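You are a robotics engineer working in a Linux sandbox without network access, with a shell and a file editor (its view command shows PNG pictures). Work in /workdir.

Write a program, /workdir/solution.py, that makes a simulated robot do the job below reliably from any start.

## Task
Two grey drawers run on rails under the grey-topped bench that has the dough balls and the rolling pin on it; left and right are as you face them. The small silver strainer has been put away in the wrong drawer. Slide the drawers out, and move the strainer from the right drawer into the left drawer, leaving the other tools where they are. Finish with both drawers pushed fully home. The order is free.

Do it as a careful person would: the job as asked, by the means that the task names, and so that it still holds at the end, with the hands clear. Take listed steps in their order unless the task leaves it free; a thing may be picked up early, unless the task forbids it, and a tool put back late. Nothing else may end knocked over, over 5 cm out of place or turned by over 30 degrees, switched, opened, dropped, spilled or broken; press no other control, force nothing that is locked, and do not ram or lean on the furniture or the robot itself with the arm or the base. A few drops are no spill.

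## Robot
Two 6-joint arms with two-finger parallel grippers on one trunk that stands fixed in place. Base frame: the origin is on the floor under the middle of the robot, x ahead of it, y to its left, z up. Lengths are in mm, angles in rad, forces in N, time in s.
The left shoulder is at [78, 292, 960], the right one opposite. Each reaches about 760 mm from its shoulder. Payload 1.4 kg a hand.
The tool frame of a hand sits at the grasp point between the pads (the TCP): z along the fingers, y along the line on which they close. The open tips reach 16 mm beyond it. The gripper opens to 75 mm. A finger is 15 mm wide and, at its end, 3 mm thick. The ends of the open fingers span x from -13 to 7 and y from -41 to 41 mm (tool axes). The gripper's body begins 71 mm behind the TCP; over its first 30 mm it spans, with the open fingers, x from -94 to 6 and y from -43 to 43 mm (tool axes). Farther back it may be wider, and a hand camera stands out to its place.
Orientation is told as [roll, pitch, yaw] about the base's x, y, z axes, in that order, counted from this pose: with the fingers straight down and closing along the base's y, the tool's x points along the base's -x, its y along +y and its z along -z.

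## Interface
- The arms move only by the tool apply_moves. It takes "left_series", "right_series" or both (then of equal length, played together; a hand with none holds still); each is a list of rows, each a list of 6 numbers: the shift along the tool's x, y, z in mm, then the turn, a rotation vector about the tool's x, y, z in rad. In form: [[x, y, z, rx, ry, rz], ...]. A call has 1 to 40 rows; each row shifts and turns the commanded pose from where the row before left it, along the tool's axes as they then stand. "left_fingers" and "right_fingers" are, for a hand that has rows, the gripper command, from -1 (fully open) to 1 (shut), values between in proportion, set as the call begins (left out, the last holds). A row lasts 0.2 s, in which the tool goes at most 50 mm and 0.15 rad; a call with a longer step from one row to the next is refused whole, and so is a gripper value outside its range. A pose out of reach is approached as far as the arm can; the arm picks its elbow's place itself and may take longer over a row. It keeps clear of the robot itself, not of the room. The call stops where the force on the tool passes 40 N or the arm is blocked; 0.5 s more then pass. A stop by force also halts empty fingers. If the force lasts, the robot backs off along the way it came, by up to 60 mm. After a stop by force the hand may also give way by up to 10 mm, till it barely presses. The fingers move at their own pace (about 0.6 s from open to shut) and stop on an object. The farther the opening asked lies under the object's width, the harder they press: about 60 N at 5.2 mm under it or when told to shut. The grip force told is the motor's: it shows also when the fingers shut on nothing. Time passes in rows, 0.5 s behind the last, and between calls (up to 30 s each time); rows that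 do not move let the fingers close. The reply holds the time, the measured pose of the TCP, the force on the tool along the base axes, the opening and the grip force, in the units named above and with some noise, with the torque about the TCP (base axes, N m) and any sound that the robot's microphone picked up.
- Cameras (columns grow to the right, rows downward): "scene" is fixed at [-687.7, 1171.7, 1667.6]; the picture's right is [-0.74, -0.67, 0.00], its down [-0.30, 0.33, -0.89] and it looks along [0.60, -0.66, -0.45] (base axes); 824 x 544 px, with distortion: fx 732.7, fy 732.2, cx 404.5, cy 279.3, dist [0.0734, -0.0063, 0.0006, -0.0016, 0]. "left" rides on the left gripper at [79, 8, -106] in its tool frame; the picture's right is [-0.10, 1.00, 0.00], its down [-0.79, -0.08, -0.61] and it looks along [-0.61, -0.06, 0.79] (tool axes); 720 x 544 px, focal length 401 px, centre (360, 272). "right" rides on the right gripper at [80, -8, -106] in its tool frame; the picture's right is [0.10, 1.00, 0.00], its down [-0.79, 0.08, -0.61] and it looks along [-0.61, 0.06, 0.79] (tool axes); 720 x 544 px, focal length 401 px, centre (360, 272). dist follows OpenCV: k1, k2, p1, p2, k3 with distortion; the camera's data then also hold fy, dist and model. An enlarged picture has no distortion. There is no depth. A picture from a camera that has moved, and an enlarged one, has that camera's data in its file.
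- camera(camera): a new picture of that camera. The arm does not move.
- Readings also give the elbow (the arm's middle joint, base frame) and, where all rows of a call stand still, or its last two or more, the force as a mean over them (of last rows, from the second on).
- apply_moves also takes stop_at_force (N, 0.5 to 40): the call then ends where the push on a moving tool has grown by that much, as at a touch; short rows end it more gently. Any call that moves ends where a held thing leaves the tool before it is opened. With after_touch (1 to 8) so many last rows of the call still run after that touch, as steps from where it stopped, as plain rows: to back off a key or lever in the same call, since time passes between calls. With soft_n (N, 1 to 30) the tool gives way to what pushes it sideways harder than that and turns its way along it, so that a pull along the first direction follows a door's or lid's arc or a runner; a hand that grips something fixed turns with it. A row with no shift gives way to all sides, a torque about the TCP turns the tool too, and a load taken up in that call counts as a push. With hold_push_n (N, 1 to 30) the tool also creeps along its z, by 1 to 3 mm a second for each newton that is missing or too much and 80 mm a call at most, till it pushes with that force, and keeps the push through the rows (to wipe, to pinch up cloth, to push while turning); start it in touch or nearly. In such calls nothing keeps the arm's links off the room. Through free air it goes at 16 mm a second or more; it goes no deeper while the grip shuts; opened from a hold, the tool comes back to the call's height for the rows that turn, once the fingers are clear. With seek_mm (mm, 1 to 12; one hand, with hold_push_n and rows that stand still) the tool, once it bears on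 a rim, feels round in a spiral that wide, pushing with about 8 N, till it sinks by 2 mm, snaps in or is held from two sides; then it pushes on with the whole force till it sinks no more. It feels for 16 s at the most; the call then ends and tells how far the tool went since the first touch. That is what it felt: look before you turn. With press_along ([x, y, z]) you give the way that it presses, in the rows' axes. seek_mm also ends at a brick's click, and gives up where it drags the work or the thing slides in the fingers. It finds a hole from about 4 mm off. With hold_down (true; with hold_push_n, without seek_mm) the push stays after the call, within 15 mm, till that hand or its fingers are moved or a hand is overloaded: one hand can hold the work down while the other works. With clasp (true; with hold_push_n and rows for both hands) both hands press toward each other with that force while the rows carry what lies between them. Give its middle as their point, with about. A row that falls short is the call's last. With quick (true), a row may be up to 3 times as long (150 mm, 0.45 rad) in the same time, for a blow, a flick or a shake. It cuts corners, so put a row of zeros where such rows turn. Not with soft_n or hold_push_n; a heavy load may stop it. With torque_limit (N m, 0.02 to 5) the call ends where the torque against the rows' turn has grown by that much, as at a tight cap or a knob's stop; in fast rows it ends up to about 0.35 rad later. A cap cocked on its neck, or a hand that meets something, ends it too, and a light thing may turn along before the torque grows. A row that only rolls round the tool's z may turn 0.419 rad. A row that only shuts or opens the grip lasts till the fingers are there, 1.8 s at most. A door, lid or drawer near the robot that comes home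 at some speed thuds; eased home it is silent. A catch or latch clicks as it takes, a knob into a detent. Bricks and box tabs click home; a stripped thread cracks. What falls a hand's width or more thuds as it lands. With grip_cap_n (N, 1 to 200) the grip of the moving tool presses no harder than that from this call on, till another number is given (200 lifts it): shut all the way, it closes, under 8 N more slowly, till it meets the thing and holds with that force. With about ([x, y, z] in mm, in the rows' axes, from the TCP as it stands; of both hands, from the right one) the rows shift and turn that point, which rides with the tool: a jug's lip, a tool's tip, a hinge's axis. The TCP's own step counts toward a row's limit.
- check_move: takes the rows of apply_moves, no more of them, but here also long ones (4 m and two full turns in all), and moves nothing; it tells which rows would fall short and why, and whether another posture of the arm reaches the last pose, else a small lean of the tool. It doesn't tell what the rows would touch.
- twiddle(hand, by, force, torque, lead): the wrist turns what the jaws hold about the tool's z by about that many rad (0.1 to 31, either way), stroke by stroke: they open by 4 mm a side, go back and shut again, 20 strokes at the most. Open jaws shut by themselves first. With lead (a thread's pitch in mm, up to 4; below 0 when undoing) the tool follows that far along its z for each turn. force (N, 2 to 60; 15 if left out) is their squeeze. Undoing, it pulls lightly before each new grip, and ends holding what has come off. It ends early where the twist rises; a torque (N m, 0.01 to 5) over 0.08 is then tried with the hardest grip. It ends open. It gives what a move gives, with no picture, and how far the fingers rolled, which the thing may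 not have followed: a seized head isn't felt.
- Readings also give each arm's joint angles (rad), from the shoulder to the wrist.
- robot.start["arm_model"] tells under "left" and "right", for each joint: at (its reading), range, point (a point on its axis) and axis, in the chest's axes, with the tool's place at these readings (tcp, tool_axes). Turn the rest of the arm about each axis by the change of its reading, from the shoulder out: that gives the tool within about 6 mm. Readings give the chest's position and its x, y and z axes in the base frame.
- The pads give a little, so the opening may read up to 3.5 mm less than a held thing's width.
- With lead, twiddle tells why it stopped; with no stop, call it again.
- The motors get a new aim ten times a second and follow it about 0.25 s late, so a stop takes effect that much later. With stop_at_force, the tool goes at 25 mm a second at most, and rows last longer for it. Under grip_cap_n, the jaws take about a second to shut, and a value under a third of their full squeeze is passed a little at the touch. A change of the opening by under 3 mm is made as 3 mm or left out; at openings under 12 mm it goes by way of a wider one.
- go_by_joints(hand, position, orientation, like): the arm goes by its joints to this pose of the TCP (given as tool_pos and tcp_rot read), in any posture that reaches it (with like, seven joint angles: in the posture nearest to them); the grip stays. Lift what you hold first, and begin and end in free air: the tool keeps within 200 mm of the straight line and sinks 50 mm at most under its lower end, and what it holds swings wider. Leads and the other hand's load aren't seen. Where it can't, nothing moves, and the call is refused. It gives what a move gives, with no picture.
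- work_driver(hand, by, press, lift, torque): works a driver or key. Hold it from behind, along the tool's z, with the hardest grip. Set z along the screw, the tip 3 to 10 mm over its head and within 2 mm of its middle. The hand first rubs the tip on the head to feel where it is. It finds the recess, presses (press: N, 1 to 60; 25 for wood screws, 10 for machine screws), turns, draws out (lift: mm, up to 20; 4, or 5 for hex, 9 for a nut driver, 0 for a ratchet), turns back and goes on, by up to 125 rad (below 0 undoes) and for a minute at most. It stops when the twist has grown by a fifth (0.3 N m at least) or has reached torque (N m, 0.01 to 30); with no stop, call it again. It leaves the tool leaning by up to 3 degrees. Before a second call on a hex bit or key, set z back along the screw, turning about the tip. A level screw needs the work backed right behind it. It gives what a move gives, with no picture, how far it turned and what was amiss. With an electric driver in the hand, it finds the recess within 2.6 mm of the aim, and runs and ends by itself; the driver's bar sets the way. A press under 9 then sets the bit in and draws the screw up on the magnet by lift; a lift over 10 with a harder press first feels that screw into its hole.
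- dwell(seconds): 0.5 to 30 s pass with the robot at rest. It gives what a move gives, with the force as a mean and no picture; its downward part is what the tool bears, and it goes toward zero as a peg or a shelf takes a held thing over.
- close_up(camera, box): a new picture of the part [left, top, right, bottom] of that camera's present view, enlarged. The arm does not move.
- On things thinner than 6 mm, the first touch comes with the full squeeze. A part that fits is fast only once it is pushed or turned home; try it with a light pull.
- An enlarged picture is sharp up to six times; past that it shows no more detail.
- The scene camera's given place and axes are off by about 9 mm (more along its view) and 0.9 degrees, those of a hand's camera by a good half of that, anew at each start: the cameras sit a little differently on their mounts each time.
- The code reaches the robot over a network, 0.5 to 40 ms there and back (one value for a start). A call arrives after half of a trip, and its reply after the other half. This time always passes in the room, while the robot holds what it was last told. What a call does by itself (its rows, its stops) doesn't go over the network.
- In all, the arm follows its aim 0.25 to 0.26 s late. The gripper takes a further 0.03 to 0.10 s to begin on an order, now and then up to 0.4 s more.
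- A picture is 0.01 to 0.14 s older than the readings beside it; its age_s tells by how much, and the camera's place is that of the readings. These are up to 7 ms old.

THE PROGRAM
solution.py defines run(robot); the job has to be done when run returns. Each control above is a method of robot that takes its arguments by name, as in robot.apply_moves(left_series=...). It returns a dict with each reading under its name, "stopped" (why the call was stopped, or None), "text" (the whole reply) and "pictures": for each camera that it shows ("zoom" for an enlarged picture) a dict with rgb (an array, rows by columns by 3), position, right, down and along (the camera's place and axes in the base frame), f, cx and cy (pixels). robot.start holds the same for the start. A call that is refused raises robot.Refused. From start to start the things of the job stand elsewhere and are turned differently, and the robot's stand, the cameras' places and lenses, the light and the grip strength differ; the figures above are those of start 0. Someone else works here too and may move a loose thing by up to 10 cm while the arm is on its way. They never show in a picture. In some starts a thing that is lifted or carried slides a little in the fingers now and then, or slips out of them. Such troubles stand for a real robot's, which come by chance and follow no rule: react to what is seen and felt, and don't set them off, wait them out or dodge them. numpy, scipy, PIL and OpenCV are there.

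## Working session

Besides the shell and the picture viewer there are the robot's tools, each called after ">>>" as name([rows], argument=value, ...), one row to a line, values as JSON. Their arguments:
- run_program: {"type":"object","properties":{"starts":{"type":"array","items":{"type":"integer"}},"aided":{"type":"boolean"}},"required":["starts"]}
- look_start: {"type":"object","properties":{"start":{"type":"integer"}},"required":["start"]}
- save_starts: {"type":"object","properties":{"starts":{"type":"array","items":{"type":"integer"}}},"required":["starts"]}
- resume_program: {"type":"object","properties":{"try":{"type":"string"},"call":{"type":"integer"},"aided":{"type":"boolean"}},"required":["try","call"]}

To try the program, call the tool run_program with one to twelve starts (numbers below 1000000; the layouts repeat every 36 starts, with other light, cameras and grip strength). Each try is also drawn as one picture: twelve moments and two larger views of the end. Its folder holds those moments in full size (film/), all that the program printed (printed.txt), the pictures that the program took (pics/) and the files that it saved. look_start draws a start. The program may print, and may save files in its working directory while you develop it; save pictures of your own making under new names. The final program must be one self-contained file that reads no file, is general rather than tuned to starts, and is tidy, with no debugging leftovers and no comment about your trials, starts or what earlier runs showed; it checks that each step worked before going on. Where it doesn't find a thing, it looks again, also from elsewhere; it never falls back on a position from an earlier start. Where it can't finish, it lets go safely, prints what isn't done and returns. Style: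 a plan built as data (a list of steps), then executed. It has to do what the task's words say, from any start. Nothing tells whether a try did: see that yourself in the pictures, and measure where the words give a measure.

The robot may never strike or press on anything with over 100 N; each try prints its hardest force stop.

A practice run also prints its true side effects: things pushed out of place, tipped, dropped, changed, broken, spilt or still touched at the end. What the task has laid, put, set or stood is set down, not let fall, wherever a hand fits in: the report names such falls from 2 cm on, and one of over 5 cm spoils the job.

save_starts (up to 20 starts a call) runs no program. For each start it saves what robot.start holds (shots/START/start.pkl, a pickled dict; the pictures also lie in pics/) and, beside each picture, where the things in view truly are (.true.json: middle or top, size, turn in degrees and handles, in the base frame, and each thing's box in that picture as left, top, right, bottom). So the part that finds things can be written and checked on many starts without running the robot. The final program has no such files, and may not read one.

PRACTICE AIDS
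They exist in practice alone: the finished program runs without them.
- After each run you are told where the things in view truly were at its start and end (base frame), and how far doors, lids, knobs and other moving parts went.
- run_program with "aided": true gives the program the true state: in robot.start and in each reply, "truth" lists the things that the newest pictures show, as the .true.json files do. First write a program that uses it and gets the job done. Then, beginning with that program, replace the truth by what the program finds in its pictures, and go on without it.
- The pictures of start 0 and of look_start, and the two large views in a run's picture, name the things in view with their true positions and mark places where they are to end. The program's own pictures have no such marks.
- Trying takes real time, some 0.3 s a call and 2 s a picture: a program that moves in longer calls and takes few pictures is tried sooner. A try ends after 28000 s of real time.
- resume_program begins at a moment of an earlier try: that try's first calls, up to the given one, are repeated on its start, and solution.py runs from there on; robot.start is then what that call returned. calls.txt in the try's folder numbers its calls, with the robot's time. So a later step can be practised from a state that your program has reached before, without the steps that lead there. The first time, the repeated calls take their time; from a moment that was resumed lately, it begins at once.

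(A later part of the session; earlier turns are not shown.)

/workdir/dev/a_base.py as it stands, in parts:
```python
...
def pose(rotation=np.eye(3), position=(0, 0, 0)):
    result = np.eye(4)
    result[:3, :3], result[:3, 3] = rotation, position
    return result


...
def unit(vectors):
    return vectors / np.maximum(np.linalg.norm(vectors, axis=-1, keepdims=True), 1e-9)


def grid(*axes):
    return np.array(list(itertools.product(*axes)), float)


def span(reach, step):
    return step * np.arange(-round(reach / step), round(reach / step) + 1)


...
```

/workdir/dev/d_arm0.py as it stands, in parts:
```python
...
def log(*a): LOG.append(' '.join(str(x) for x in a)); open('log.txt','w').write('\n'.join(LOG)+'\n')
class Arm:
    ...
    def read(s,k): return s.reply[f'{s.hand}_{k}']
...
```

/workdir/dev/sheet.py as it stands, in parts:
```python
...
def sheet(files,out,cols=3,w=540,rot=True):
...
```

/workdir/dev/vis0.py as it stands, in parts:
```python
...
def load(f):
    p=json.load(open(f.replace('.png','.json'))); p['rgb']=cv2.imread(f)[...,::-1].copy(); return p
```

```bash
cd /workdir; cat dev/d_arm0.py dev/e4.py dev/vis0.py dev/t6.py dev/show.py dev/t7.py dev/sheet.py
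```

```text
import pickle,re
np.set_printoptions(suppress=True,precision=1,linewidth=200)
LOG=[]
def log(*a): LOG.append(' '.join(str(x) for x in a)); open('log.txt','w').write('\n'.join(LOG)+'\n')
class Arm:
    def __init__(s,robot,hand):
        s.robot,s.hand=robot,hand; s.reply=robot.start; s.n=0
        s.sync()
    def read(s,k): return s.reply[f'{s.hand}_{k}']
    @property
    def pose(s): return pose(Rotation.from_euler('xyz',s.read('tcp_rot')).as_matrix()@FINGERS_DOWN,s.read('tool_pos'))
    def sync(s):
        s.aim=s.pose
        s.reply=s.robot.go_by_joints(hand=s.hand,position=s.read('tool_pos'),orientation=s.read('tcp_rot'),like=s.read('joint angles'))
    def follow(s,poses,opening=None,**o):
        if opening is not None: o[s.hand+'_fingers']=1-opening/37.5
        for k in range(0,len(poses),40):
            rows=[];A=s.aim;chunk=poses[k:k+40]
            for P in chunk:
                d=np.linalg.inv(A)@P; rows.append([*map(float,d[:3,3]),*map(float,turn_vector(d[:3,:3]))]); A=P
            t=s.robot.check_move(**{s.hand+'_series':rows})['text']
            short=re.search(r'fall short: rows? (\d+)',t)
            if short:
                log('SHORT',len(rows),t); rows=rows[:int(short[1])-1]
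                if not rows: return False
            elif 'every row' not in t: log('??',t)
            s.aim=chunk[len(rows)-1]
            s.reply=s.robot.apply_moves(**{s.hand+'_series':rows},**o)
            e=s.pose
            extra=[l for l in s.reply['text'].split('\n') if not l.startswith(('left_','right_','chest','head','clock','stops so')) and 'joints allow' not in l]
            log(s.hand,s.reply['clock'],e[:3,3],'lag',e[:3,3]-s.aim[:3,3],np.degrees(turn_vector(e[:3,:3]@s.aim[:3,:3].T)),'F',s.read('wrist_force'),'op',s.read('opening'),s.read('grip_force'),extra)
            if s.reply['stopped']:
                s.aim=s.pose; return False
            if short: return False
        return True
    def move(s,G,step=25,opening=None,**o): return s.follow(between(s.aim,G,step),opening,**o)
    def settle(s,G):
        for k in range(2):
            e=G[:3,3]-s.pose[:3,3]
            if np.linalg.norm(e)<2: break
            s.move(shifted(s.aim,e))
    def fingers(s,opening,**o): return s.follow([s.aim],opening,**o)
    def pic(s,tag):
        r=s.robot.camera(camera=s.hand)
        p=dict(r['pictures'][s.hand]); p.update(opening=s.read('opening'),tool=s.pose,hand=s.hand,truth=r.get('truth'),joints=s.read('joint angles'))
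        pickle.dump(p,open(f'v_{tag}.pkl','wb')); return r
def slide(arm,d,dist):
    p0=arm.pose[:3,3]
    for k in range(6):
        left=dist-(arm.pose[:3,3]-p0)@d
        if left<3: break
        q=arm.pose[:3,3]
        if not arm.move(shifted(arm.aim,d*left),step=10): log('STOP'); break
        if (arm.pose[:3,3]-q)@d<left*.3: break
    gone=(arm.pose[:3,3]-p0)@d
    arm.move(pose(arm.aim[:3,:3],arm.pose[:3,3]),step=10)
    return gone
def run(robot):
    th={t['name']:t for t in robot.start['truth']}
    r,l=[np.array(th[n+' shaping bench drawer']['handles'][0]) for n in('right','left')]
    v=unit(l-r); B=pose(np.c_[np.cross(v,EZ),v,EZ],(l+r)/2*[1,1,0]); u=B[:3,0]
    arms={h:Arm(robot,h) for h in SIDE}
    home={h:pose(about(EY,-25)@FINGERS_DOWN,(330,250*SIDE[h],980)) for h in SIDE}
    for h,a in arms.items():
        a.move(home[h],opening=75); a.pic(h+'_home_open'); a.fingers(0); a.pic(h+'_home')
    slides={'left':0,'right':0}; plans={}
    for name in ('right','left'):
        pl=plans[name]=plan_pull(B,name,max(slides.values())); a=arms[pl[1]]; st=pl[2]
        log('OPEN',name,pl[1],pl[3:5],st[1][1:])
        G=B@st[0][0]; pre=backed(G,70)
        a.move(pose(pre[:3,:3],np.r_[(pre[:3,3]-40*u)[:2],930]),opening=40)
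        a.move(pre); a.settle(pre); a.pic(name+'_pre')
        a.move(G,step=10); a.settle(G)
        for T,s0,s1 in st:
            if s0:
                a.fingers(26); a.move(pose((B@T)[:3,:3],a.aim[:3,3]))
            a.fingers(0)
            slides[name]+=slide(a,-u,s1+(12 if s0 else 0)-slides[name])
            log('slid',slides[name],[t['now'] for t in a.reply.get('truth',[]) if t['name']==name+' shaping bench drawer'])
        a.fingers(26)
        a.move(backed(a.aim,30),step=10); a.move(shifted(a.aim,40*EZ)); a.pic(name+'_left_handle')
        a.move(shifted(a.aim,(960-a.aim[2,3])*EZ+40*u)); a.move(home[a.hand],opening=0)
    slides={n:s-14 for n,s in slides.items()}
    for name in ('right','left'):
        a=arms[plans[name][1]]
        for tag,dv,op in (('c',0,75),('l',90,0),('r',-90,0)):
            c=np.array([250-slides[name]-105,180*SIDE[name]+dv,965])
            opts=[B@pose(about(EY,-t)@about(EZ,y)@FINGERS_DOWN,c) for t in(10,20) for y in (0,-30,30)]
            G=next((g for g in opts if arm_shape(a.hand,g)[0]>.1),None)
            if G is None: log('no view',name,tag); continue
            a.move(G,opening=op); a.pic(f'{name}_top_{tag}')
        a.move(home[a.hand],opening=0)
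from kin import *
import cv2, pickle, json, glob
np.set_printoptions(suppress=True,precision=1,linewidth=200)
def cam_pose(p): return pose(Rot.from_matrix(np.c_[p['right'],p['down'],p['along']]).as_matrix(),p['position'])
def segs(p,minlen=25):
    g=cv2.cvtColor(p['rgb'],cv2.COLOR_RGB2GRAY)
    g=(255*(g/255.)**.6).astype(np.uint8)
    L=cv2.createLineSegmentDetector(cv2.LSD_REFINE_STD,quant=1.2).detect(g)[0][:,0]
    l=np.linalg.norm(L[:,:2]-L[:,2:],axis=1)
    return L[l>minlen],l[l>minlen]
def rays(p,uv): 
    uv=np.asarray(uv,float); return np.c_[(uv[:,0]-p['cx'])/p['f'],(uv[:,1]-p['cy'])/p['f'],np.ones(len(uv))]
def manh(p,mask=None,yaws=np.radians(np.arange(-45,45,1.)),R=None):
    L,l=segs(p)
    if mask is not None:
        m=((L[:,:2]+L[:,2:])/2).astype(int); k=~mask[m[:,1],m[:,0]]; L=L[k];l=l[k]
    a,b=rays(p,L[:,:2]),rays(p,L[:,2:])
    n=np.cross(a,b); n/=np.linalg.norm(n,axis=1)[:,None]
    R=cam_pose(p)[:3,:3] if R is None else R
    t=np.radians(np.arange(-9,9.1,1.))
    best=(-1,None)
    for rx in t:
        for ry in t:
            Rt=rv([rx,ry,0])@R; m=n@Rt.T
            c,s=np.cos(yaws)[:,None],np.sin(yaws)[:,None]
            d=np.minimum(np.minimum(np.abs(c*m[:,0]-s*m[:,1]),np.abs(s*m[:,0]+c*m[:,1])),np.abs(m[:,2]))
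            sc=(np.exp(-.5*(d/.015)**2)*l).sum(1); i=sc.argmax()
            if sc[i]>best[0]: best=(sc[i],Rz(yaws[i])@Rt)
    R=best[1]
    for sg in (.015,.01,.006,.004,.004,.004):
        m=n@R.T; k=np.abs(m).argmin(1); e=m[np.arange(len(m)),k]
        w=l**2*np.exp(-.5*(e/sg)**2)
        J=np.cross(m,np.eye(3)[k])
        R=rv(-np.linalg.solve(J.T@(w[:,None]*J),J.T@(w*e)))@R
    return R,best[0]/l.sum(),L,k,np.abs(e)<.01
def proj(p,T,X):
    c=(X-T[:3,3])@T[:3,:3]
    return np.stack([p['cx']+p['f']*c[...,0]/c[...,2],p['cy']+p['f']*c[...,1]/c[...,2]],-1)
def ortho(p,T,o,a,b,na,nb,res=.5,grid=20,gain=1.6):
    A,B=np.meshgrid(np.arange(0,na,res),np.arange(0,nb,res))
    X=np.array(o)+A[...,None]*np.array(a)+B[...,None]*np.array(b)
    uv=proj(p,T,X).astype(np.float32)
    im=cv2.remap(p['rgb'],uv[...,0],uv[...,1],cv2.INTER_CUBIC)
    im=np.ascontiguousarray((255*(im/255.)**(1/gain)).astype(np.uint8))
    ia,ib=np.abs(a).argmax(),np.abs(b).argmax()
    for s in range(0,na,grid):
        cv2.line(im,(int(s/res),0),(int(s/res),8),(255,255,0));
        if s%(2*grid)==0: cv2.putText(im,str(int(o[ia]+s*a[ia])),(int(s/res)-10,20),0,.4,(255,255,0))
    for s in range(0,nb,grid):
        cv2.line(im,(0,int(s/res)),(8,int(s/res)),(255,255,0));cv2.putText(im,str(int(o[ib]+s*b[ib])),(10,int(s/res)+4),0,.4,(255,255,0))
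    for s in range(0,na,grid):
        for t in range(0,nb,grid): im[int(t/res),int(s/res)]=(255,0,0)
    return im
def load(f):
    p=json.load(open(f.replace('.png','.json'))); p['rgb']=cv2.imread(f)[...,::-1].copy(); return p
exec(open('a_base.py').read()); exec(open('c_plan0.py').read())
import json,time
np.set_printoptions(suppress=True,precision=2,linewidth=200)
def bench(s):
    th={}
    for c in ['scene','left','right']:
        for t in json.load(open(f'../shots/{s%36}/pics/000_{c}.true.json'))['things']: th[t['name']]=t
    r,l=[np.array(th[n+' shaping bench drawer']['handles'][0]) for n in('right','left')]
    v=unit(l-r); return pose(np.c_[np.cross(v,EZ),v,EZ],(l+r)/2*[1,1,0])
if __name__=='__main__':
  seen=set()
  for s in range(36):
    B=bench(s); key=tuple(B[:2,3].round())
    if key in seen: continue
    seen.add(key)
    for n in SIDE:
        t=time.time();b=plan_pull(B,n,0); print(s,B[:2,3],n,b[1],b[2][1][1:],b[3:],round(time.time()-t,1))
import sys,pickle,glob
from sheet import sheet
fs=[f for g in sys.argv[3:] for f in sorted(glob.glob('../runs/'+g))]
sheet([pickle.load(open(f,'rb'))['rgb'] for f in fs],'../pics/a.png',int(sys.argv[1]),int(sys.argv[2])); print([f.split('/')[2] for f in fs])
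from vis0 import *
from PIL import Image
ims=[]
for f in ('008_start3/v_left_home_open.pkl','008_start3/v_left_home.pkl'):
    p=pickle.load(open('../runs/'+f,'rb'))
    Tc=np.linalg.inv(p['tool'])@cam_pose(p); print(Tc.round(4).tolist())
    im=np.ascontiguousarray((255*(p['rgb']/255.)**.55).astype(np.uint8)); im=cv2.resize(im,None,fx=1.5,fy=1.5,interpolation=cv2.INTER_CUBIC)
    h=p['opening']/2
    for s in(1,-1):
        for X in([7,s*h,16],[7,s*(h+3),16],[-6,s*h,16],[7,s*(h+12),-22],[7,s*(h+25),-55],[7,s*(h+2),-55],[-40,s*h,-20],[-60,s*h,-38]):
            q=proj(p,Tc,np.array(X,float))*1.5; cv2.circle(im,tuple(q.round().astype(int)),3,(255,0,0),1)
    for x in range(0,720,50): cv2.putText(im,str(x),(int(x*1.5),290),0,.4,(255,255,0)); cv2.line(im,(int(x*1.5),270),(int(x*1.5),280),(255,255,0))
    for y in range(200,544,50): cv2.putText(im,str(y),(0,int(y*1.5)),0,.4,(255,255,0))
    ims.append(im[270:])
Image.fromarray(np.vstack(ims)).save('../pics/a.png')
import sys
from PIL import Image, ImageDraw
def sheet(files,out,cols=3,w=540,rot=True):
    ims=[]
    for f in files:
        im=Image.open(f).convert('RGB') if isinstance(f,str) else Image.fromarray(f)
        if rot and not(isinstance(f,str) and ('scene' in f or 'film' in f)): im=im.rotate(180)
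        im=im.resize((w,int(w*im.height/im.width)),Image.LANCZOS)
        if isinstance(f,str): ImageDraw.Draw(im).text((3,3),f[-32:],fill=(255,255,0))
        ims.append(im)
    h=max(i.height for i in ims); rows=-(-len(ims)//cols)
    W=Image.new('RGB',(cols*w,rows*h))
    for k,im in enumerate(ims): W.paste(im,((k%cols)*w,(k//cols)*h))
    W.save(out)
if __name__=='__main__':
    sheet(sys.argv[4:],sys.argv[1],int(sys.argv[2]),int(sys.argv[3]))
```

```bash
cd /workdir/dev; python3 show.py 4 480 '008_start*/v_right_home.pkl'; cp ../pics/a.png ../pics/b.png; python3 show.py 4 480 '008_start*/v_right_top_c.pkl'; ls ../runs/008_start3; cat ../runs/008_start3/calls.txt | head -20
```

```text
['008_start0', '008_start10', '008_start12', '008_start13', '008_start15', '008_start16', '008_start20', '008_start3', '008_start4', '008_start5', '008_start6', '008_start8']
['008_start0', '008_start10', '008_start12', '008_start13', '008_start15', '008_start16', '008_start20', '008_start3', '008_start4', '008_start5', '008_start6', '008_start8']
calls.txt
film
film.png
log.txt
pics
printed.txt
solution.py
v_left_home.pkl
v_left_home_open.pkl
v_left_left_handle.pkl
v_left_pre.pkl
v_left_top_c.pkl
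v_left_top_l.pkl
v_left_top_r.pkl
v_right_home.pkl
v_right_home_open.pkl
v_right_left_handle.pkl
v_right_pre.pkl
v_right_top_c.pkl
v_right_top_l.pkl
v_right_top_r.pkl
1 0.8 s go_by_joints
2 1.5 s go_by_joints
3 1.5 s check_move
4 3.0 s apply_moves
5 3.0 s camera
6 3.0 s check_move
7 4.2 s apply_moves
8 4.2 s camera
9 4.2 s check_move
10 6.3 s apply_moves
11 6.3 s camera
12 6.3 s check_move
13 7.7 s apply_moves
14 7.7 s camera
15 8.1 s check_move
16 12.2 s apply_moves
17 12.3 s check_move
18 14.0 s apply_moves
19 14.0 s check_move
20 14.7 s apply_moves
```

View /workdir/pics/b.png

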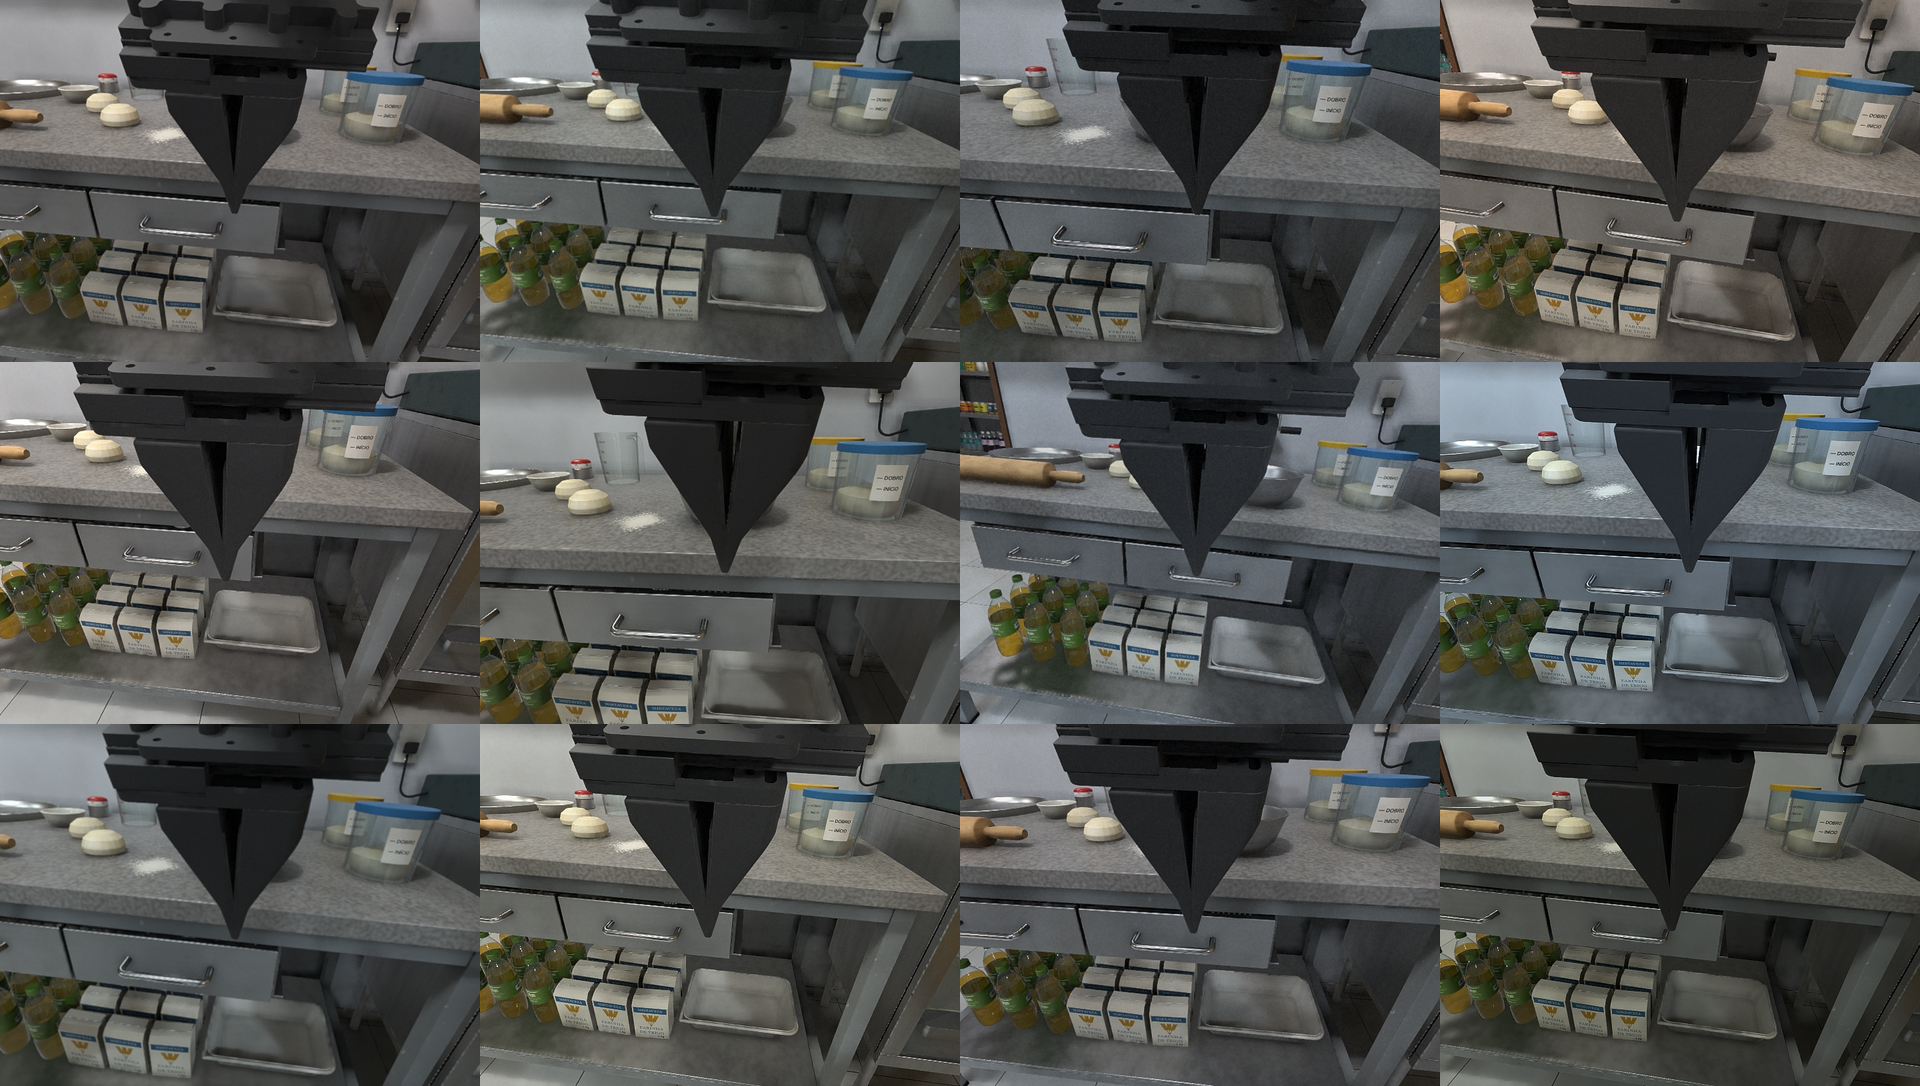

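View /workdir/pics/a.png

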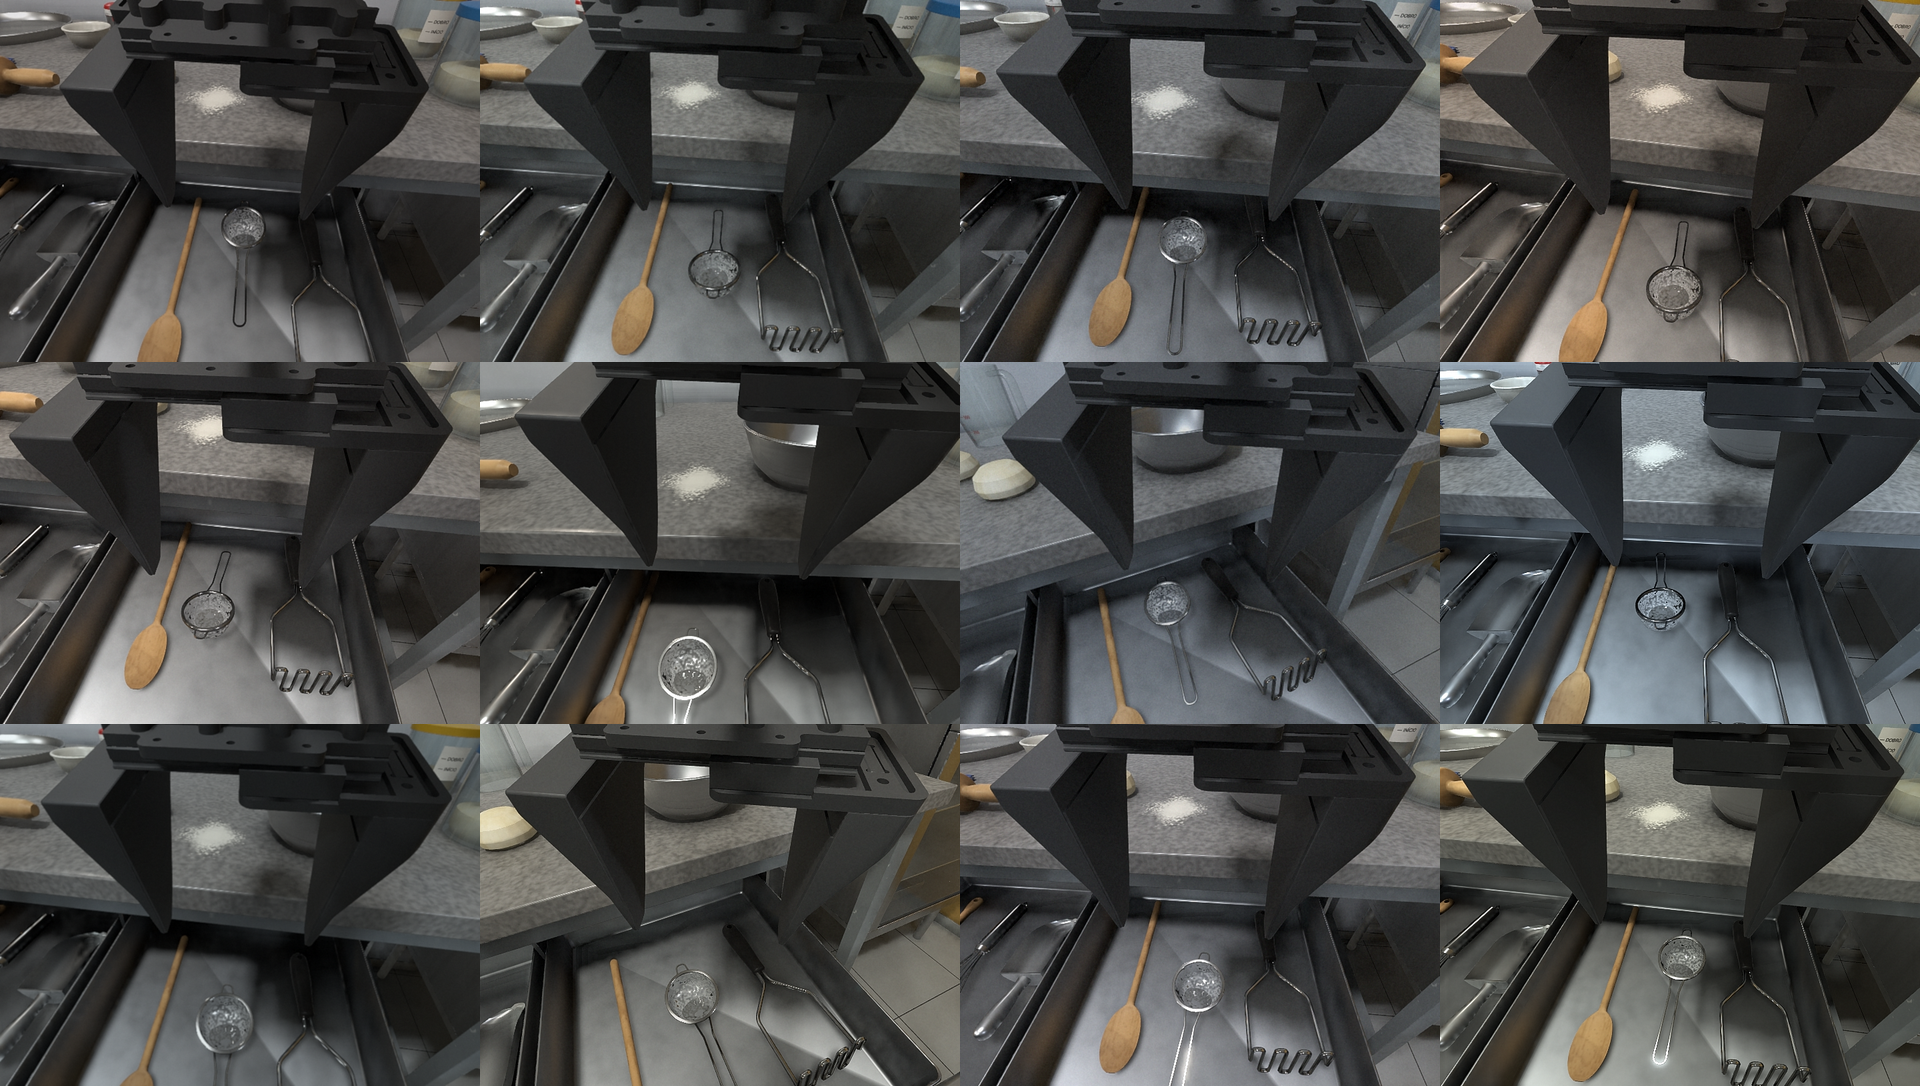

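```bash
cd /workdir/dev; python3 show.py 3 640 '008_start[03458]/v_left_top_c.pkl' '008_start12/v_left_top_c.pkl'; cat ../runs/008_start3/printed.txt | tail -5; python3 - <<'E'
import pickle
p=pickle.load(open('../runs/008_start3/v_left_top_c.pkl','rb'))
for t in p['truth']: print({k:v for k,v in t.items() if k!='box'})
print({k:v for k,v in p.items() if k not in('rgb','truth')})
E
```

```text
['008_start0', '008_start3', '008_start4', '008_start5', '008_start8', '008_start12']
{'name': 'right shaping bench drawer', 'centre': [444.0, -130.0, 723.0], 'handles': [[277.0, -130.0, 749.0]], 'moves': 'slides', 'axis': [-1.0, 0.0, 0.0], 'now': 295.4, 'shut_open': [0.0, 320.0]}
{'name': 'left shaping bench drawer', 'centre': [431.0, 230.0, 723.0], 'handles': [[263.0, 230.0, 749.0]], 'moves': 'slides', 'axis': [-1.0, 0.0, 0.0], 'now': 308.8, 'shut_open': [0.0, 320.0]}
{'name': 'tea strainer', 'centre': [596.0, -86.0, 720.0], 'size': [184.0, 65.0, 47.0], 'yaw': -173.0, 'tilt': 3, 'foot_top_z': [694.0, 745.0], 'handles': [[636.0, -80.0, 710.0]]}
{'name': 'left shaping bench drawer inside', 'top': [513.0, 230.0, 696.0], 'size': [320.0, 360.0], 'yaw': -90.0}
{'name': 'whisk', 'centre': [513.0, 230.0, 723.0], 'size': [289.0, 56.0, 53.0], 'yaw': 179.0, 'tilt': 0, 'foot_top_z': [696.0, 749.0], 'handles': [[593.0, 231.0, 710.0]]}
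{'name': 'flour scoop', 'centre': [513.0, 130.0, 717.0], 'size': [219.0, 75.0, 41.0], 'yaw': 179.0, 'tilt': 0, 'foot_top_z': [696.0, 737.0], 'handles': [[448.0, 130.0, 721.0]]}
{'name': 'wooden spatula', 'centre': [513.0, 330.0, 702.0], 'size': [297.0, 57.0, 11.0], 'yaw': -178.0, 'tilt': 0, 'foot_top_z': [696.0, 707.0], 'handles': [[574.0, 332.0, 702.0]]}
{'name': 'rolling pin', 'centre': [690.0, 380.0, 908.0], 'size': [420.0, 55.0, 55.0], 'yaw': -90.0, 'tilt': 0, 'foot_top_z': [880.0, 935.0], 'handles': [[690.0, 550.0, 908.0], [690.0, 210.0, 908.0]]}
{'name': 'potato masher', 'centre': [527.0, -197.0, 726.0], 'size': [257.0, 90.0, 60.0], 'yaw': -178.0, 'tilt': 0, 'foot_top_z': [696.0, 756.0], 'handles': [[602.0, -194.0, 710.0]]}
{'name': 'wooden spoon', 'centre': [527.0, 3.0, 704.0], 'size': [299.0, 48.0, 16.0], 'yaw': -178.0, 'tilt': 0, 'foot_top_z': [696.0, 712.0], 'handles': [[586.0, 4.0, 702.0]]}
{'name': 'dough ball', 'centre': [770.0, 50.0, 899.0], 'corners': [[786.0, 14.0, 894.0], [806.0, 66.0, 894.0], [754.0, 86.0, 894.0], [734.0, 34.0, 894.0]], 'top_z': 925.0}
{'name': 'flour bowl', 'centre': [750.0, -230.0, 915.0], 'size': [190.0, 185.0, 71.0], 'yaw': -180.0, 'tilt': 0, 'foot_top_z': [880.0, 951.0]}
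{'position': array([ 316. ,  238.7, 1056.6]), 'right': array([0.1008, 0.9947, 0.0192]), 'down': array([ 0.6623, -0.0815,  0.7448]), 'along': array([ 0.7424, -0.0624, -0.667 ]), 'f': 401.3, 'cx': 360.0, 'cy': 272.0, 'age_s': 0.03, 'opening': 74.9, 'tool': array([[-9.83289886e-01,  4.63601337e-03,  1.81987656e-01,
         4.14200000e+02],
       [ 4.91649040e-03,  9.99987320e-01,  1.09007781e-03,
         2.30100000e+02],
       [-1.81980294e-01,  1.96660304e-03, -9.83300211e-01,
         9.67000000e+02],
       [ 0.00000000e+00,  0.00000000e+00,  0.00000000e+00,
         1.00000000e+00]]), 'hand': 'left', 'joints': [0.188, 0.342, 0.0, 1.459, 1.161, 1.604, 0.18]}
```

View /workdir/pics/a.png

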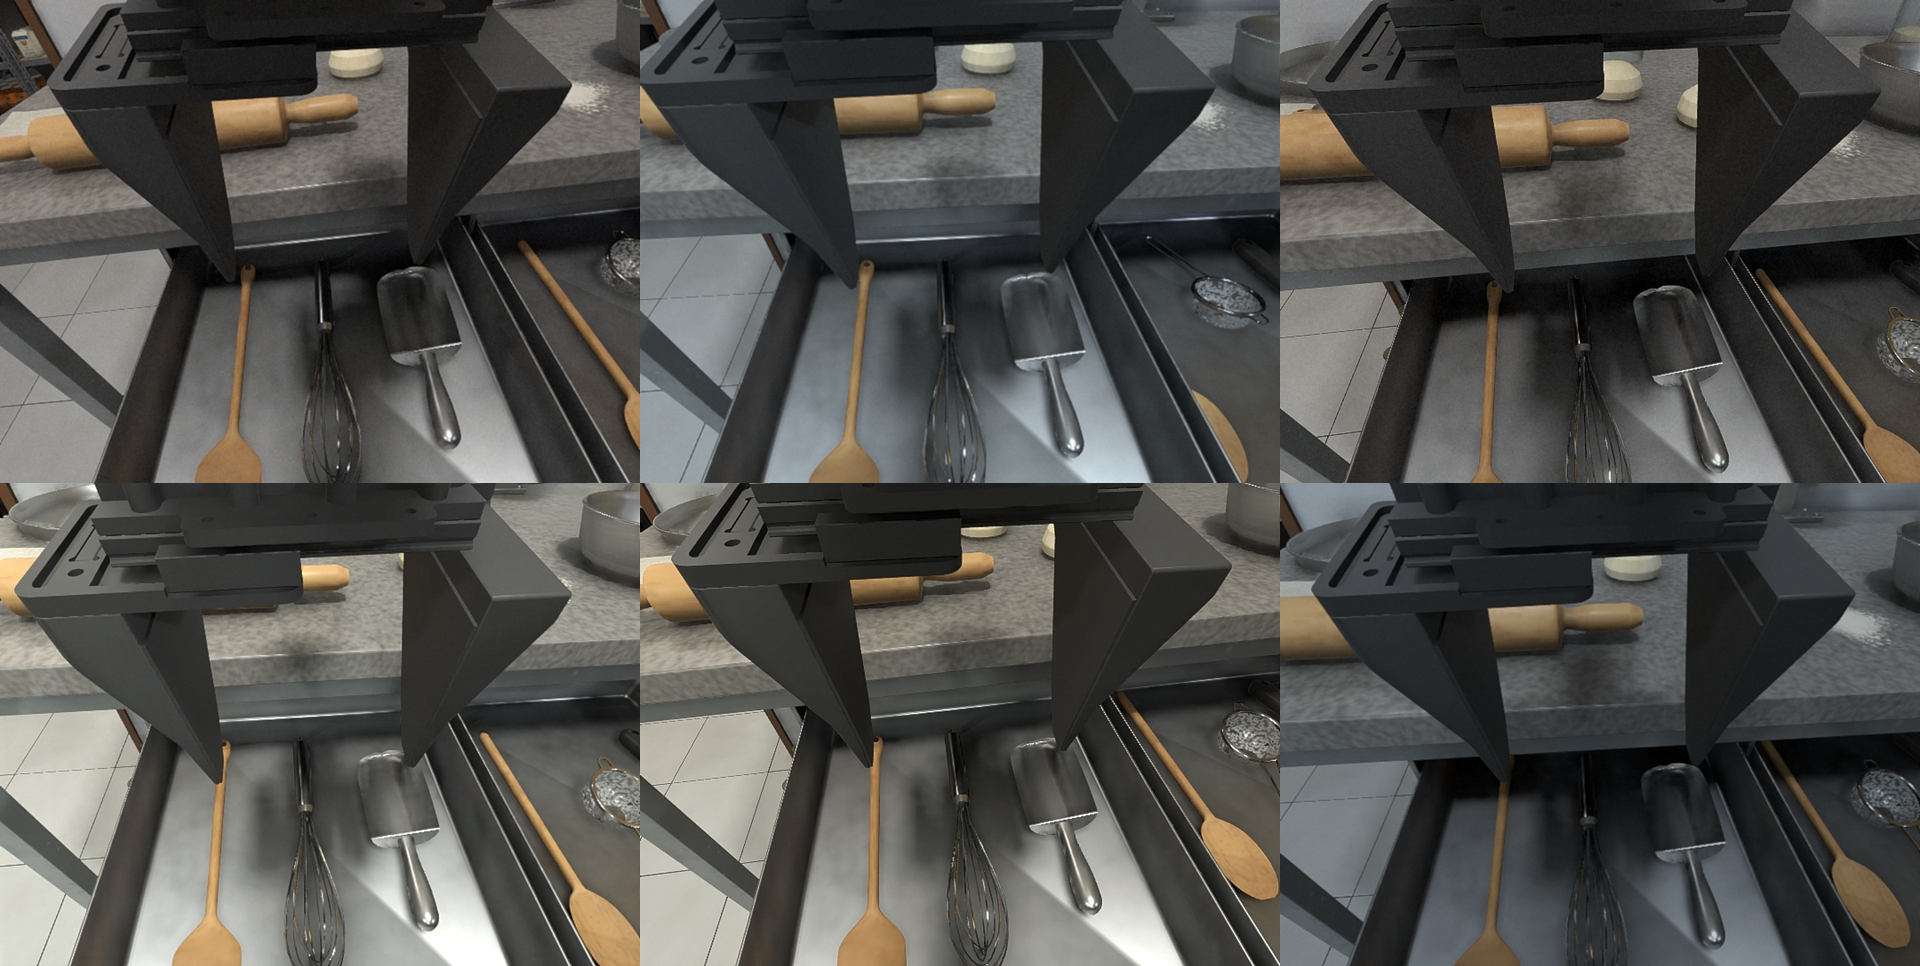

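```bash
cd /workdir/dev; python3 - <<'E'
import pickle,numpy as np
from sheet import sheet
fs=['008_start3/v_right_pre','008_start3/v_right_left_handle','008_start20/v_left_pre','008_start20/v_left_left_handle','008_start5/v_right_top_l','008_start20/v_left_top_r']
sheet([(255*(pickle.load(open('../runs/'+f+'.pkl','rb'))['rgb']/255.)**.65).astype(np.uint8) for f in fs],'../pics/a.png',3,660)
E
```

```text
(no output)
```

View /workdir/pics/a.png

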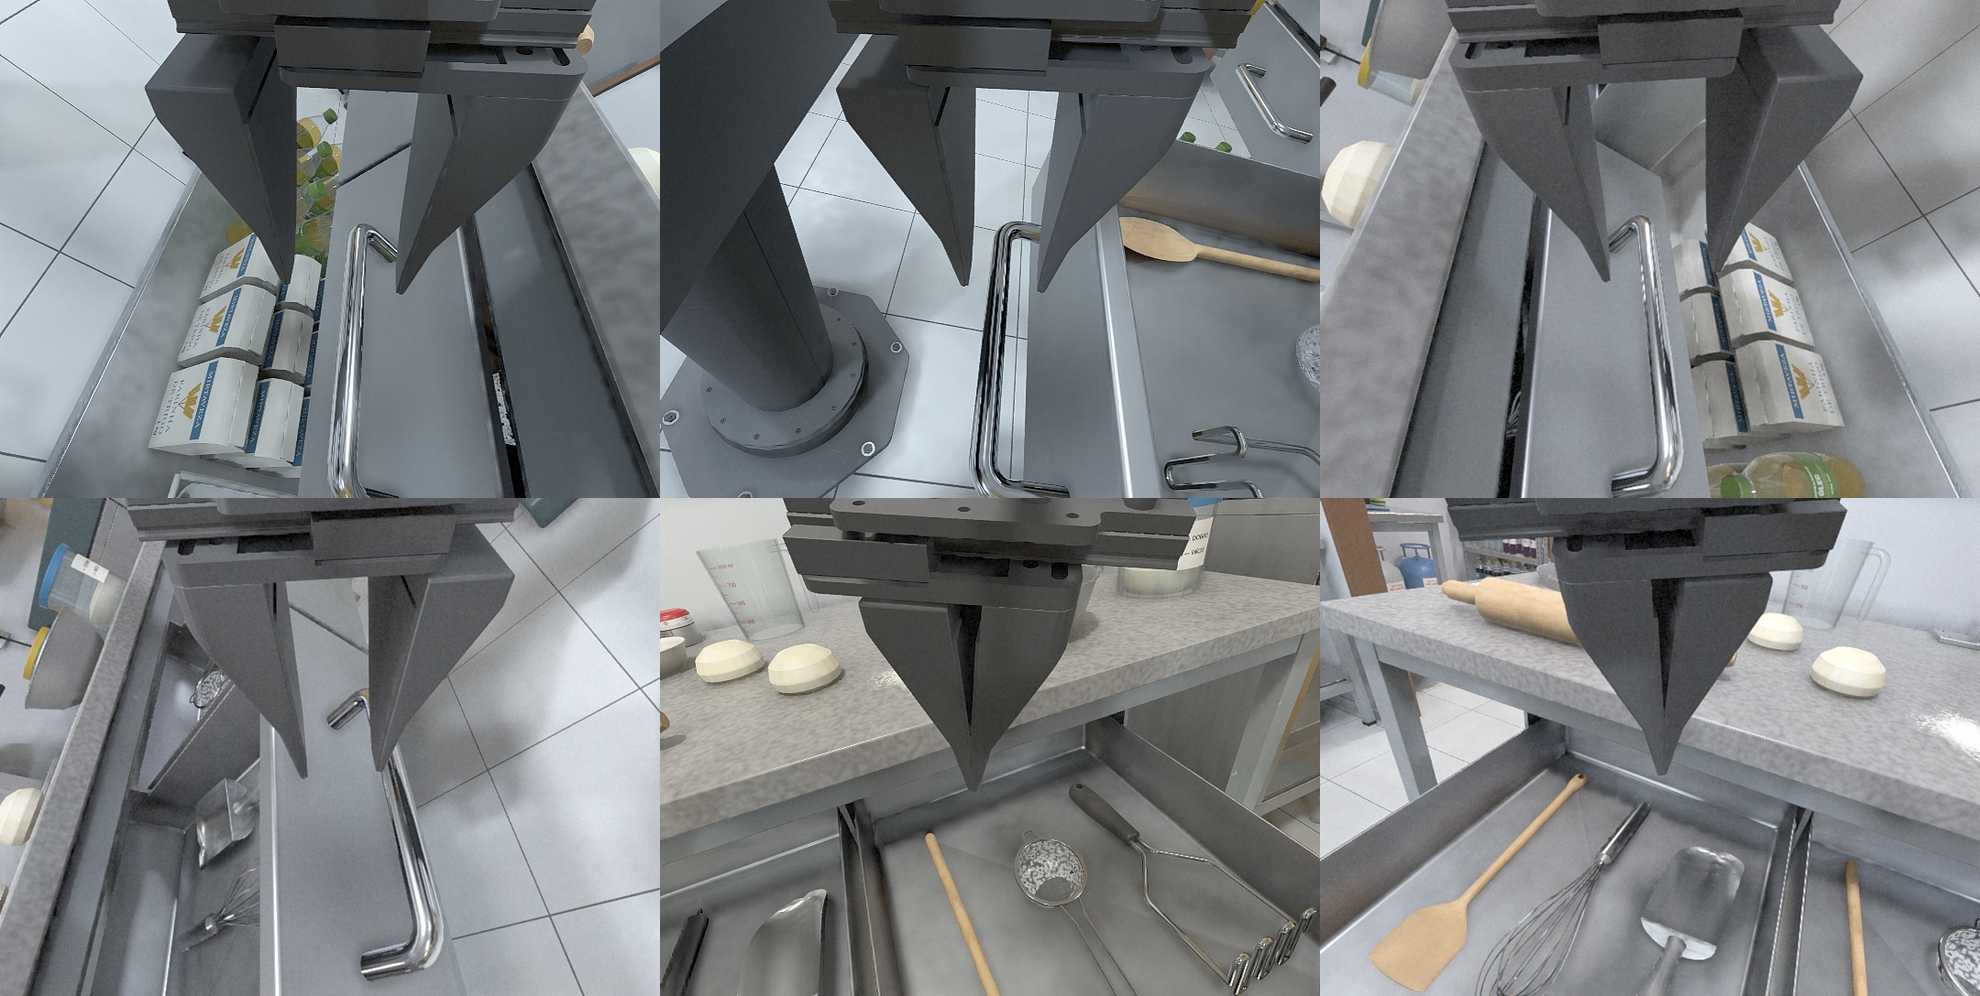

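```bash
cd /workdir/dev; cat > t8.py <<'E'
exec(open('a_base.py').read())
import pickle,glob
from scipy.optimize import minimize
from scipy.ndimage import map_coordinates
np.set_printoptions(suppress=True,precision=1,linewidth=200)
def campose(p): return pose(Rotation.from_matrix(np.c_[p['right'],p['down'],p['along']]).as_matrix(),p['position'])
sets=[]
for d in sorted(glob.glob('../runs/008_*')):
    for h in ('left','right'):
        S=[]
        for f in sorted(glob.glob(d+'/v_*.pkl')):
            p=pickle.load(open(f,'rb'))
            if p['hand']!=h or 'left_handle' in f: continue
            g=np.log(cv2.GaussianBlur(cv2.cvtColor(p['rgb'],cv2.COLOR_RGB2GRAY).astype(np.float32),(0,0),1.0)+8)
            S.append(dict(tag=f.split('/')[-1],M=np.linalg.inv(p['tool'])@campose(p),f=p['f'],h=p['opening']/2,gx=cv2.Sobel(g,-1,1,0)/8,gy=cv2.Sobel(g,-1,0,1)/8,rgb=p['rgb']))
        sets.append((d[-8:],h,S))
ZO=np.array([15,4,-8,-20,-32,-44.]); ZI=np.array([15,6,-3,-12,-21,-30.])
def outline(a,b,h):
    segs=[]
    for s in (1,-1):
        o=np.c_[np.full(6,7.),s*(h+a),ZO]; segs+=[(o[i],o[i+1],s) for i in range(5)]
        if h>12:
            o=np.c_[b,np.full(6,s*h),ZI]; segs+=[(o[i],o[i+1],-s) for i in range(5)]
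    t=np.linspace(.1,.9,5)[:,None]
    return np.concatenate([p+t*(q-p) for p,q,s in segs]),np.repeat([unit(q-p) for p,q,s in segs],5,0),np.repeat([s for p,q,s in segs],5)
def px(v,X): return X[...,:2]/X[...,2:]*v['f']+[360,272]
def score(v,a,b,D):
    P,T,s=outline(a,b,v['h']); R,t=v['M'][:3,:3],v['M'][:3,3]
    q=px(v,(P-t-D[:,None])@R); d=unit(px(v,(P+T-t)@R)-px(v,(P-t)@R)); n=np.c_[d[:,1],-d[:,0]]*s[:,None]
    c=[q[...,1],q[...,0]]
    e=map_coordinates(v['gx'],c,order=1)*n[:,0]+map_coordinates(v['gy'],c,order=1)*n[:,1]
    return np.tanh(e/.08).mean(-1)
def fit(S,a,b):
    D=grid(*[span(12,1.5)]*3); d=D[sum(score(v,a,b,D) for v in S).argmax()]
    D=d+grid(*[span(1.6,.4)]*3); sc=sum(score(v,a,b,D) for v in S); return D[sc.argmax()],sc.max()/len(S)
if __name__=='__main__':
    a=np.array([3,4.5,6,10,14.5,19.]); b=np.array([-7,-15,-24,-32,-41,-51.])
    for it in range(4):
        r=[fit([v for v in S if 'home' in v['tag'] or 'top_c' in v['tag']],a,b) for _,_,S in sets]
        D=np.array([x[0] for x in r]); print('mean',D.mean(0),'sd',D.std(0),np.mean([x[1] for x in r]).round(3))
        D-=D.mean(0)*[1,0,1]
        for arr in (a,b):
          for rep in range(2):
            for i in range(6):
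                x0=arr[i]; best=[]
                ds=span(2,.25)*(1 if arr is a else 2)
                for dx in ds:
                    arr[i]=x0+dx; best.append(sum(score(v,a,b,d[None])[0] for (_,_,S),d in zip(sets,D) for v in S[:4]))
                arr[i]=x0+ds[np.argmax(best)]
        print(a,b)
    for (n,h,S),x in zip(sets,r): print(n,h,S[0]['M'][:3,3],S[0]['f'],x[0],round(x[1],2),fit([v for v in S if 'home' in v['tag']],a,b)[0],fit([v for v in S if 'home_open' in v['tag']],a,b)[0],fit(S,a,b)[0])
E
time python3 t8.py
```

```text
mean [-2.  -0.5  4.1] sd [3.5 3.2 4.1] 0.515
[ 1.5  3.8  5.5  9.8 15.  20. ] [ -2.5 -13.  -19.  -24.  -33.  -43. ]
mean [-0.4 -0.5  1. ] sd [3.5 3.1 4.1] 0.754
[ 1.5  3.8  5.5  9.8 15.  20. ] [ -4.5 -13.  -20.  -25.  -29.5 -37. ]
mean [-0.3 -0.5  0.8] sd [3.4 3.2 4.2] 0.779
[ 1.5  3.8  5.5  9.8 15.  20. ] [ -4.5 -13.  -19.5 -25.  -30.  -36. ]
mean [-0.3 -0.5  0.8] sd [3.4 3.2 4.2] 0.777
[ 1.5  3.8  5.5  9.8 15.  20. ] [ -4.  -13.  -20.  -24.5 -30.  -36. ]
8_start0 left [  78.8    7.8 -105. ] 401.3 [ 6.8  1.9 -3.1] 0.76 [ 6.4  1.9 -2.3] [ 6.8  2.3 -4.6] [ 6.8  1.9 -2.7]
8_start0 right [  79.4   -8.  -106.1] 401.3 [  4.9  -2.3 -10.6] 0.74 [ 4.5 -2.3 -9.8] [  4.5  -2.3 -10.5] [ 4.5 -2.3 -9.4]
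_start10 left [  79.2    8.5 -106.4] 401.3 [-4.1 -4.9  8.2] 0.76 [-4.2 -4.9  8.7] [-4.1 -4.9  6.3] [-3.7 -4.5  8.2]
_start10 right [  79.3   -8.  -106.4] 401.3 [-0.3 -2.3 -3.1] 0.71 [-0.3 -2.3 -3.1] [ 0.  -2.6 -6.4] [-2.2 -1.9 -0.1]
_start12 left [  80.2    7.4 -106.4] 401.3 [-1.9  0.4 -3.3] 0.84 [-1.9  0.4 -2.6] [-1.9  0.4 -3.7] [-1.8  0.4 -3.1]
_start12 right [  79.8   -7.6 -106.1] 401.3 [-1.5 -0.4  0. ] 0.79 [-2.2 -0.4  1.4] [-1.9 -0.7  0.1] [-2.2 -0.4  1.4]
_start13 left [  80.5    7.5 -106.5] 401.3 [-3.   0.   0.7] 0.77 [-3.4 -0.4  2.3] [-3.  -0.4 -0.3] [-3.   0.   1.1]
_start13 right [  79.9   -7.8 -106.3] 401.3 [-7.1  0.   2.2] 0.69 [-7.9  0.   3.8] [-7.9  0.   1.9] [-7.5  0.   4.1]
_start15 left [  80.2    6.8 -106. ] 401.3 [ 4.1  0.  -1.8] 0.84 [ 3.8  0.  -1.2] [ 4.1  0.  -2.9] [ 4.1  0.  -1.5]
_start15 right [  79.8   -7.7 -106.3] 401.3 [-6.  -6.4  1.5] 0.64 [-6.  -6.4  1.5] [-6.  -6.4  1.2] [-6.4 -6.   2.3]
_start16 left [  79.9    7.2 -105.9] 401.3 [0.4 1.9 1.8] 0.86 [0.  1.9 2.2] [0.  1.9 0.4] [0.4 1.9 2.2]
_start16 right [  79.9   -7.8 -106.3] 401.3 [-3.   3.4  6.1] 0.86 [-3.   3.4  6.1] [-3.4  3.   5.7] [-3.4  3.4  7.2]
_start20 left [  80.5    8.4 -105.9] 401.3 [3.  4.1 3.4] 0.85 [3.4 4.1 2.7] [3.4 4.5 1.1] [3.3 4.1 3.1]
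_start20 right [  79.7   -7.2 -106.1] 401.3 [ 0.  -1.1 -2.2] 0.84 [-0.4 -1.1 -1.4] [-0.4 -1.1 -2.2] [ 0.  -1.1 -1.9]
8_start3 left [  80.5    8.  -106.4] 401.3 [-1.1 -3.4  2.2] 0.82 [-1.1 -3.4  2.6] [-1.1 -3.4  2.3] [-1.1 -3.4  2.6]
8_start3 right [  79.3   -7.5 -105.9] 401.3 [-0.4  5.3  3.1] 0.75 [-0.8  5.3  3.8] [0.  5.3 1.2] [-0.7  5.2  3.8]
8_start4 left [  80.5    8.  -106.6] 401.3 [-2.6  3.   1.8] 0.87 [-2.6  3.   1.8] [-2.6  3.   0. ] [-2.6  3.   1.4]
8_start4 right [  79.5   -7.5 -106. ] 401.3 [-0.7 -1.9 -2.3] 0.89 [-0.7 -1.9 -2.3] [-0.7 -1.9 -3.1] [-0.7 -1.9 -1.6]
8_start5 left [  79.3    8.7 -105.6] 401.3 [-1.9 -3.4 -4.1] 0.78 [-2.3 -3.4 -3.3] [-1.9 -3.  -5.6] [-1.8 -3.4 -3.1]
8_start5 right [  79.2   -7.8 -105.9] 401.3 [-1.8 -5.3  1.4] 0.62 [-2.2 -4.9  1.4] [-1.1 -5.3 -1.9] [-2.2 -4.9  1.8]
8_start6 left [  79.8    8.6 -105.9] 401.3 [6.7 3.7 8.7] 0.83 [6.7 3.7 8.7] [7.1 4.1 7.2] [6.7 4.1 9.1]
8_start6 right [  79.5   -7.6 -106.1] 401.3 [ 0.8 -3.4  1.4] 0.69 [ 0.8 -3.4  1.8] [ 0.4 -3.   1.8] [ 0.  -3.   3.4]
8_start8 left [  80.2    8.5 -106. ] 401.3 [1.5 1.9 0.7] 0.78 [1.1 1.5 1.9] [1.5 1.5 0.4] [1.5 1.9 1.1]
8_start8 right [  79.4   -7.4 -106.2] 401.3 [-0.7 -3.4  5.9] 0.67 [-0.7 -3.8  5.9] [-1.1 -3.8  5.9] [-0.7 -3.4  5.9]
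real	1m1.840s
user	1m0.076s
sys	0m1.786s
```

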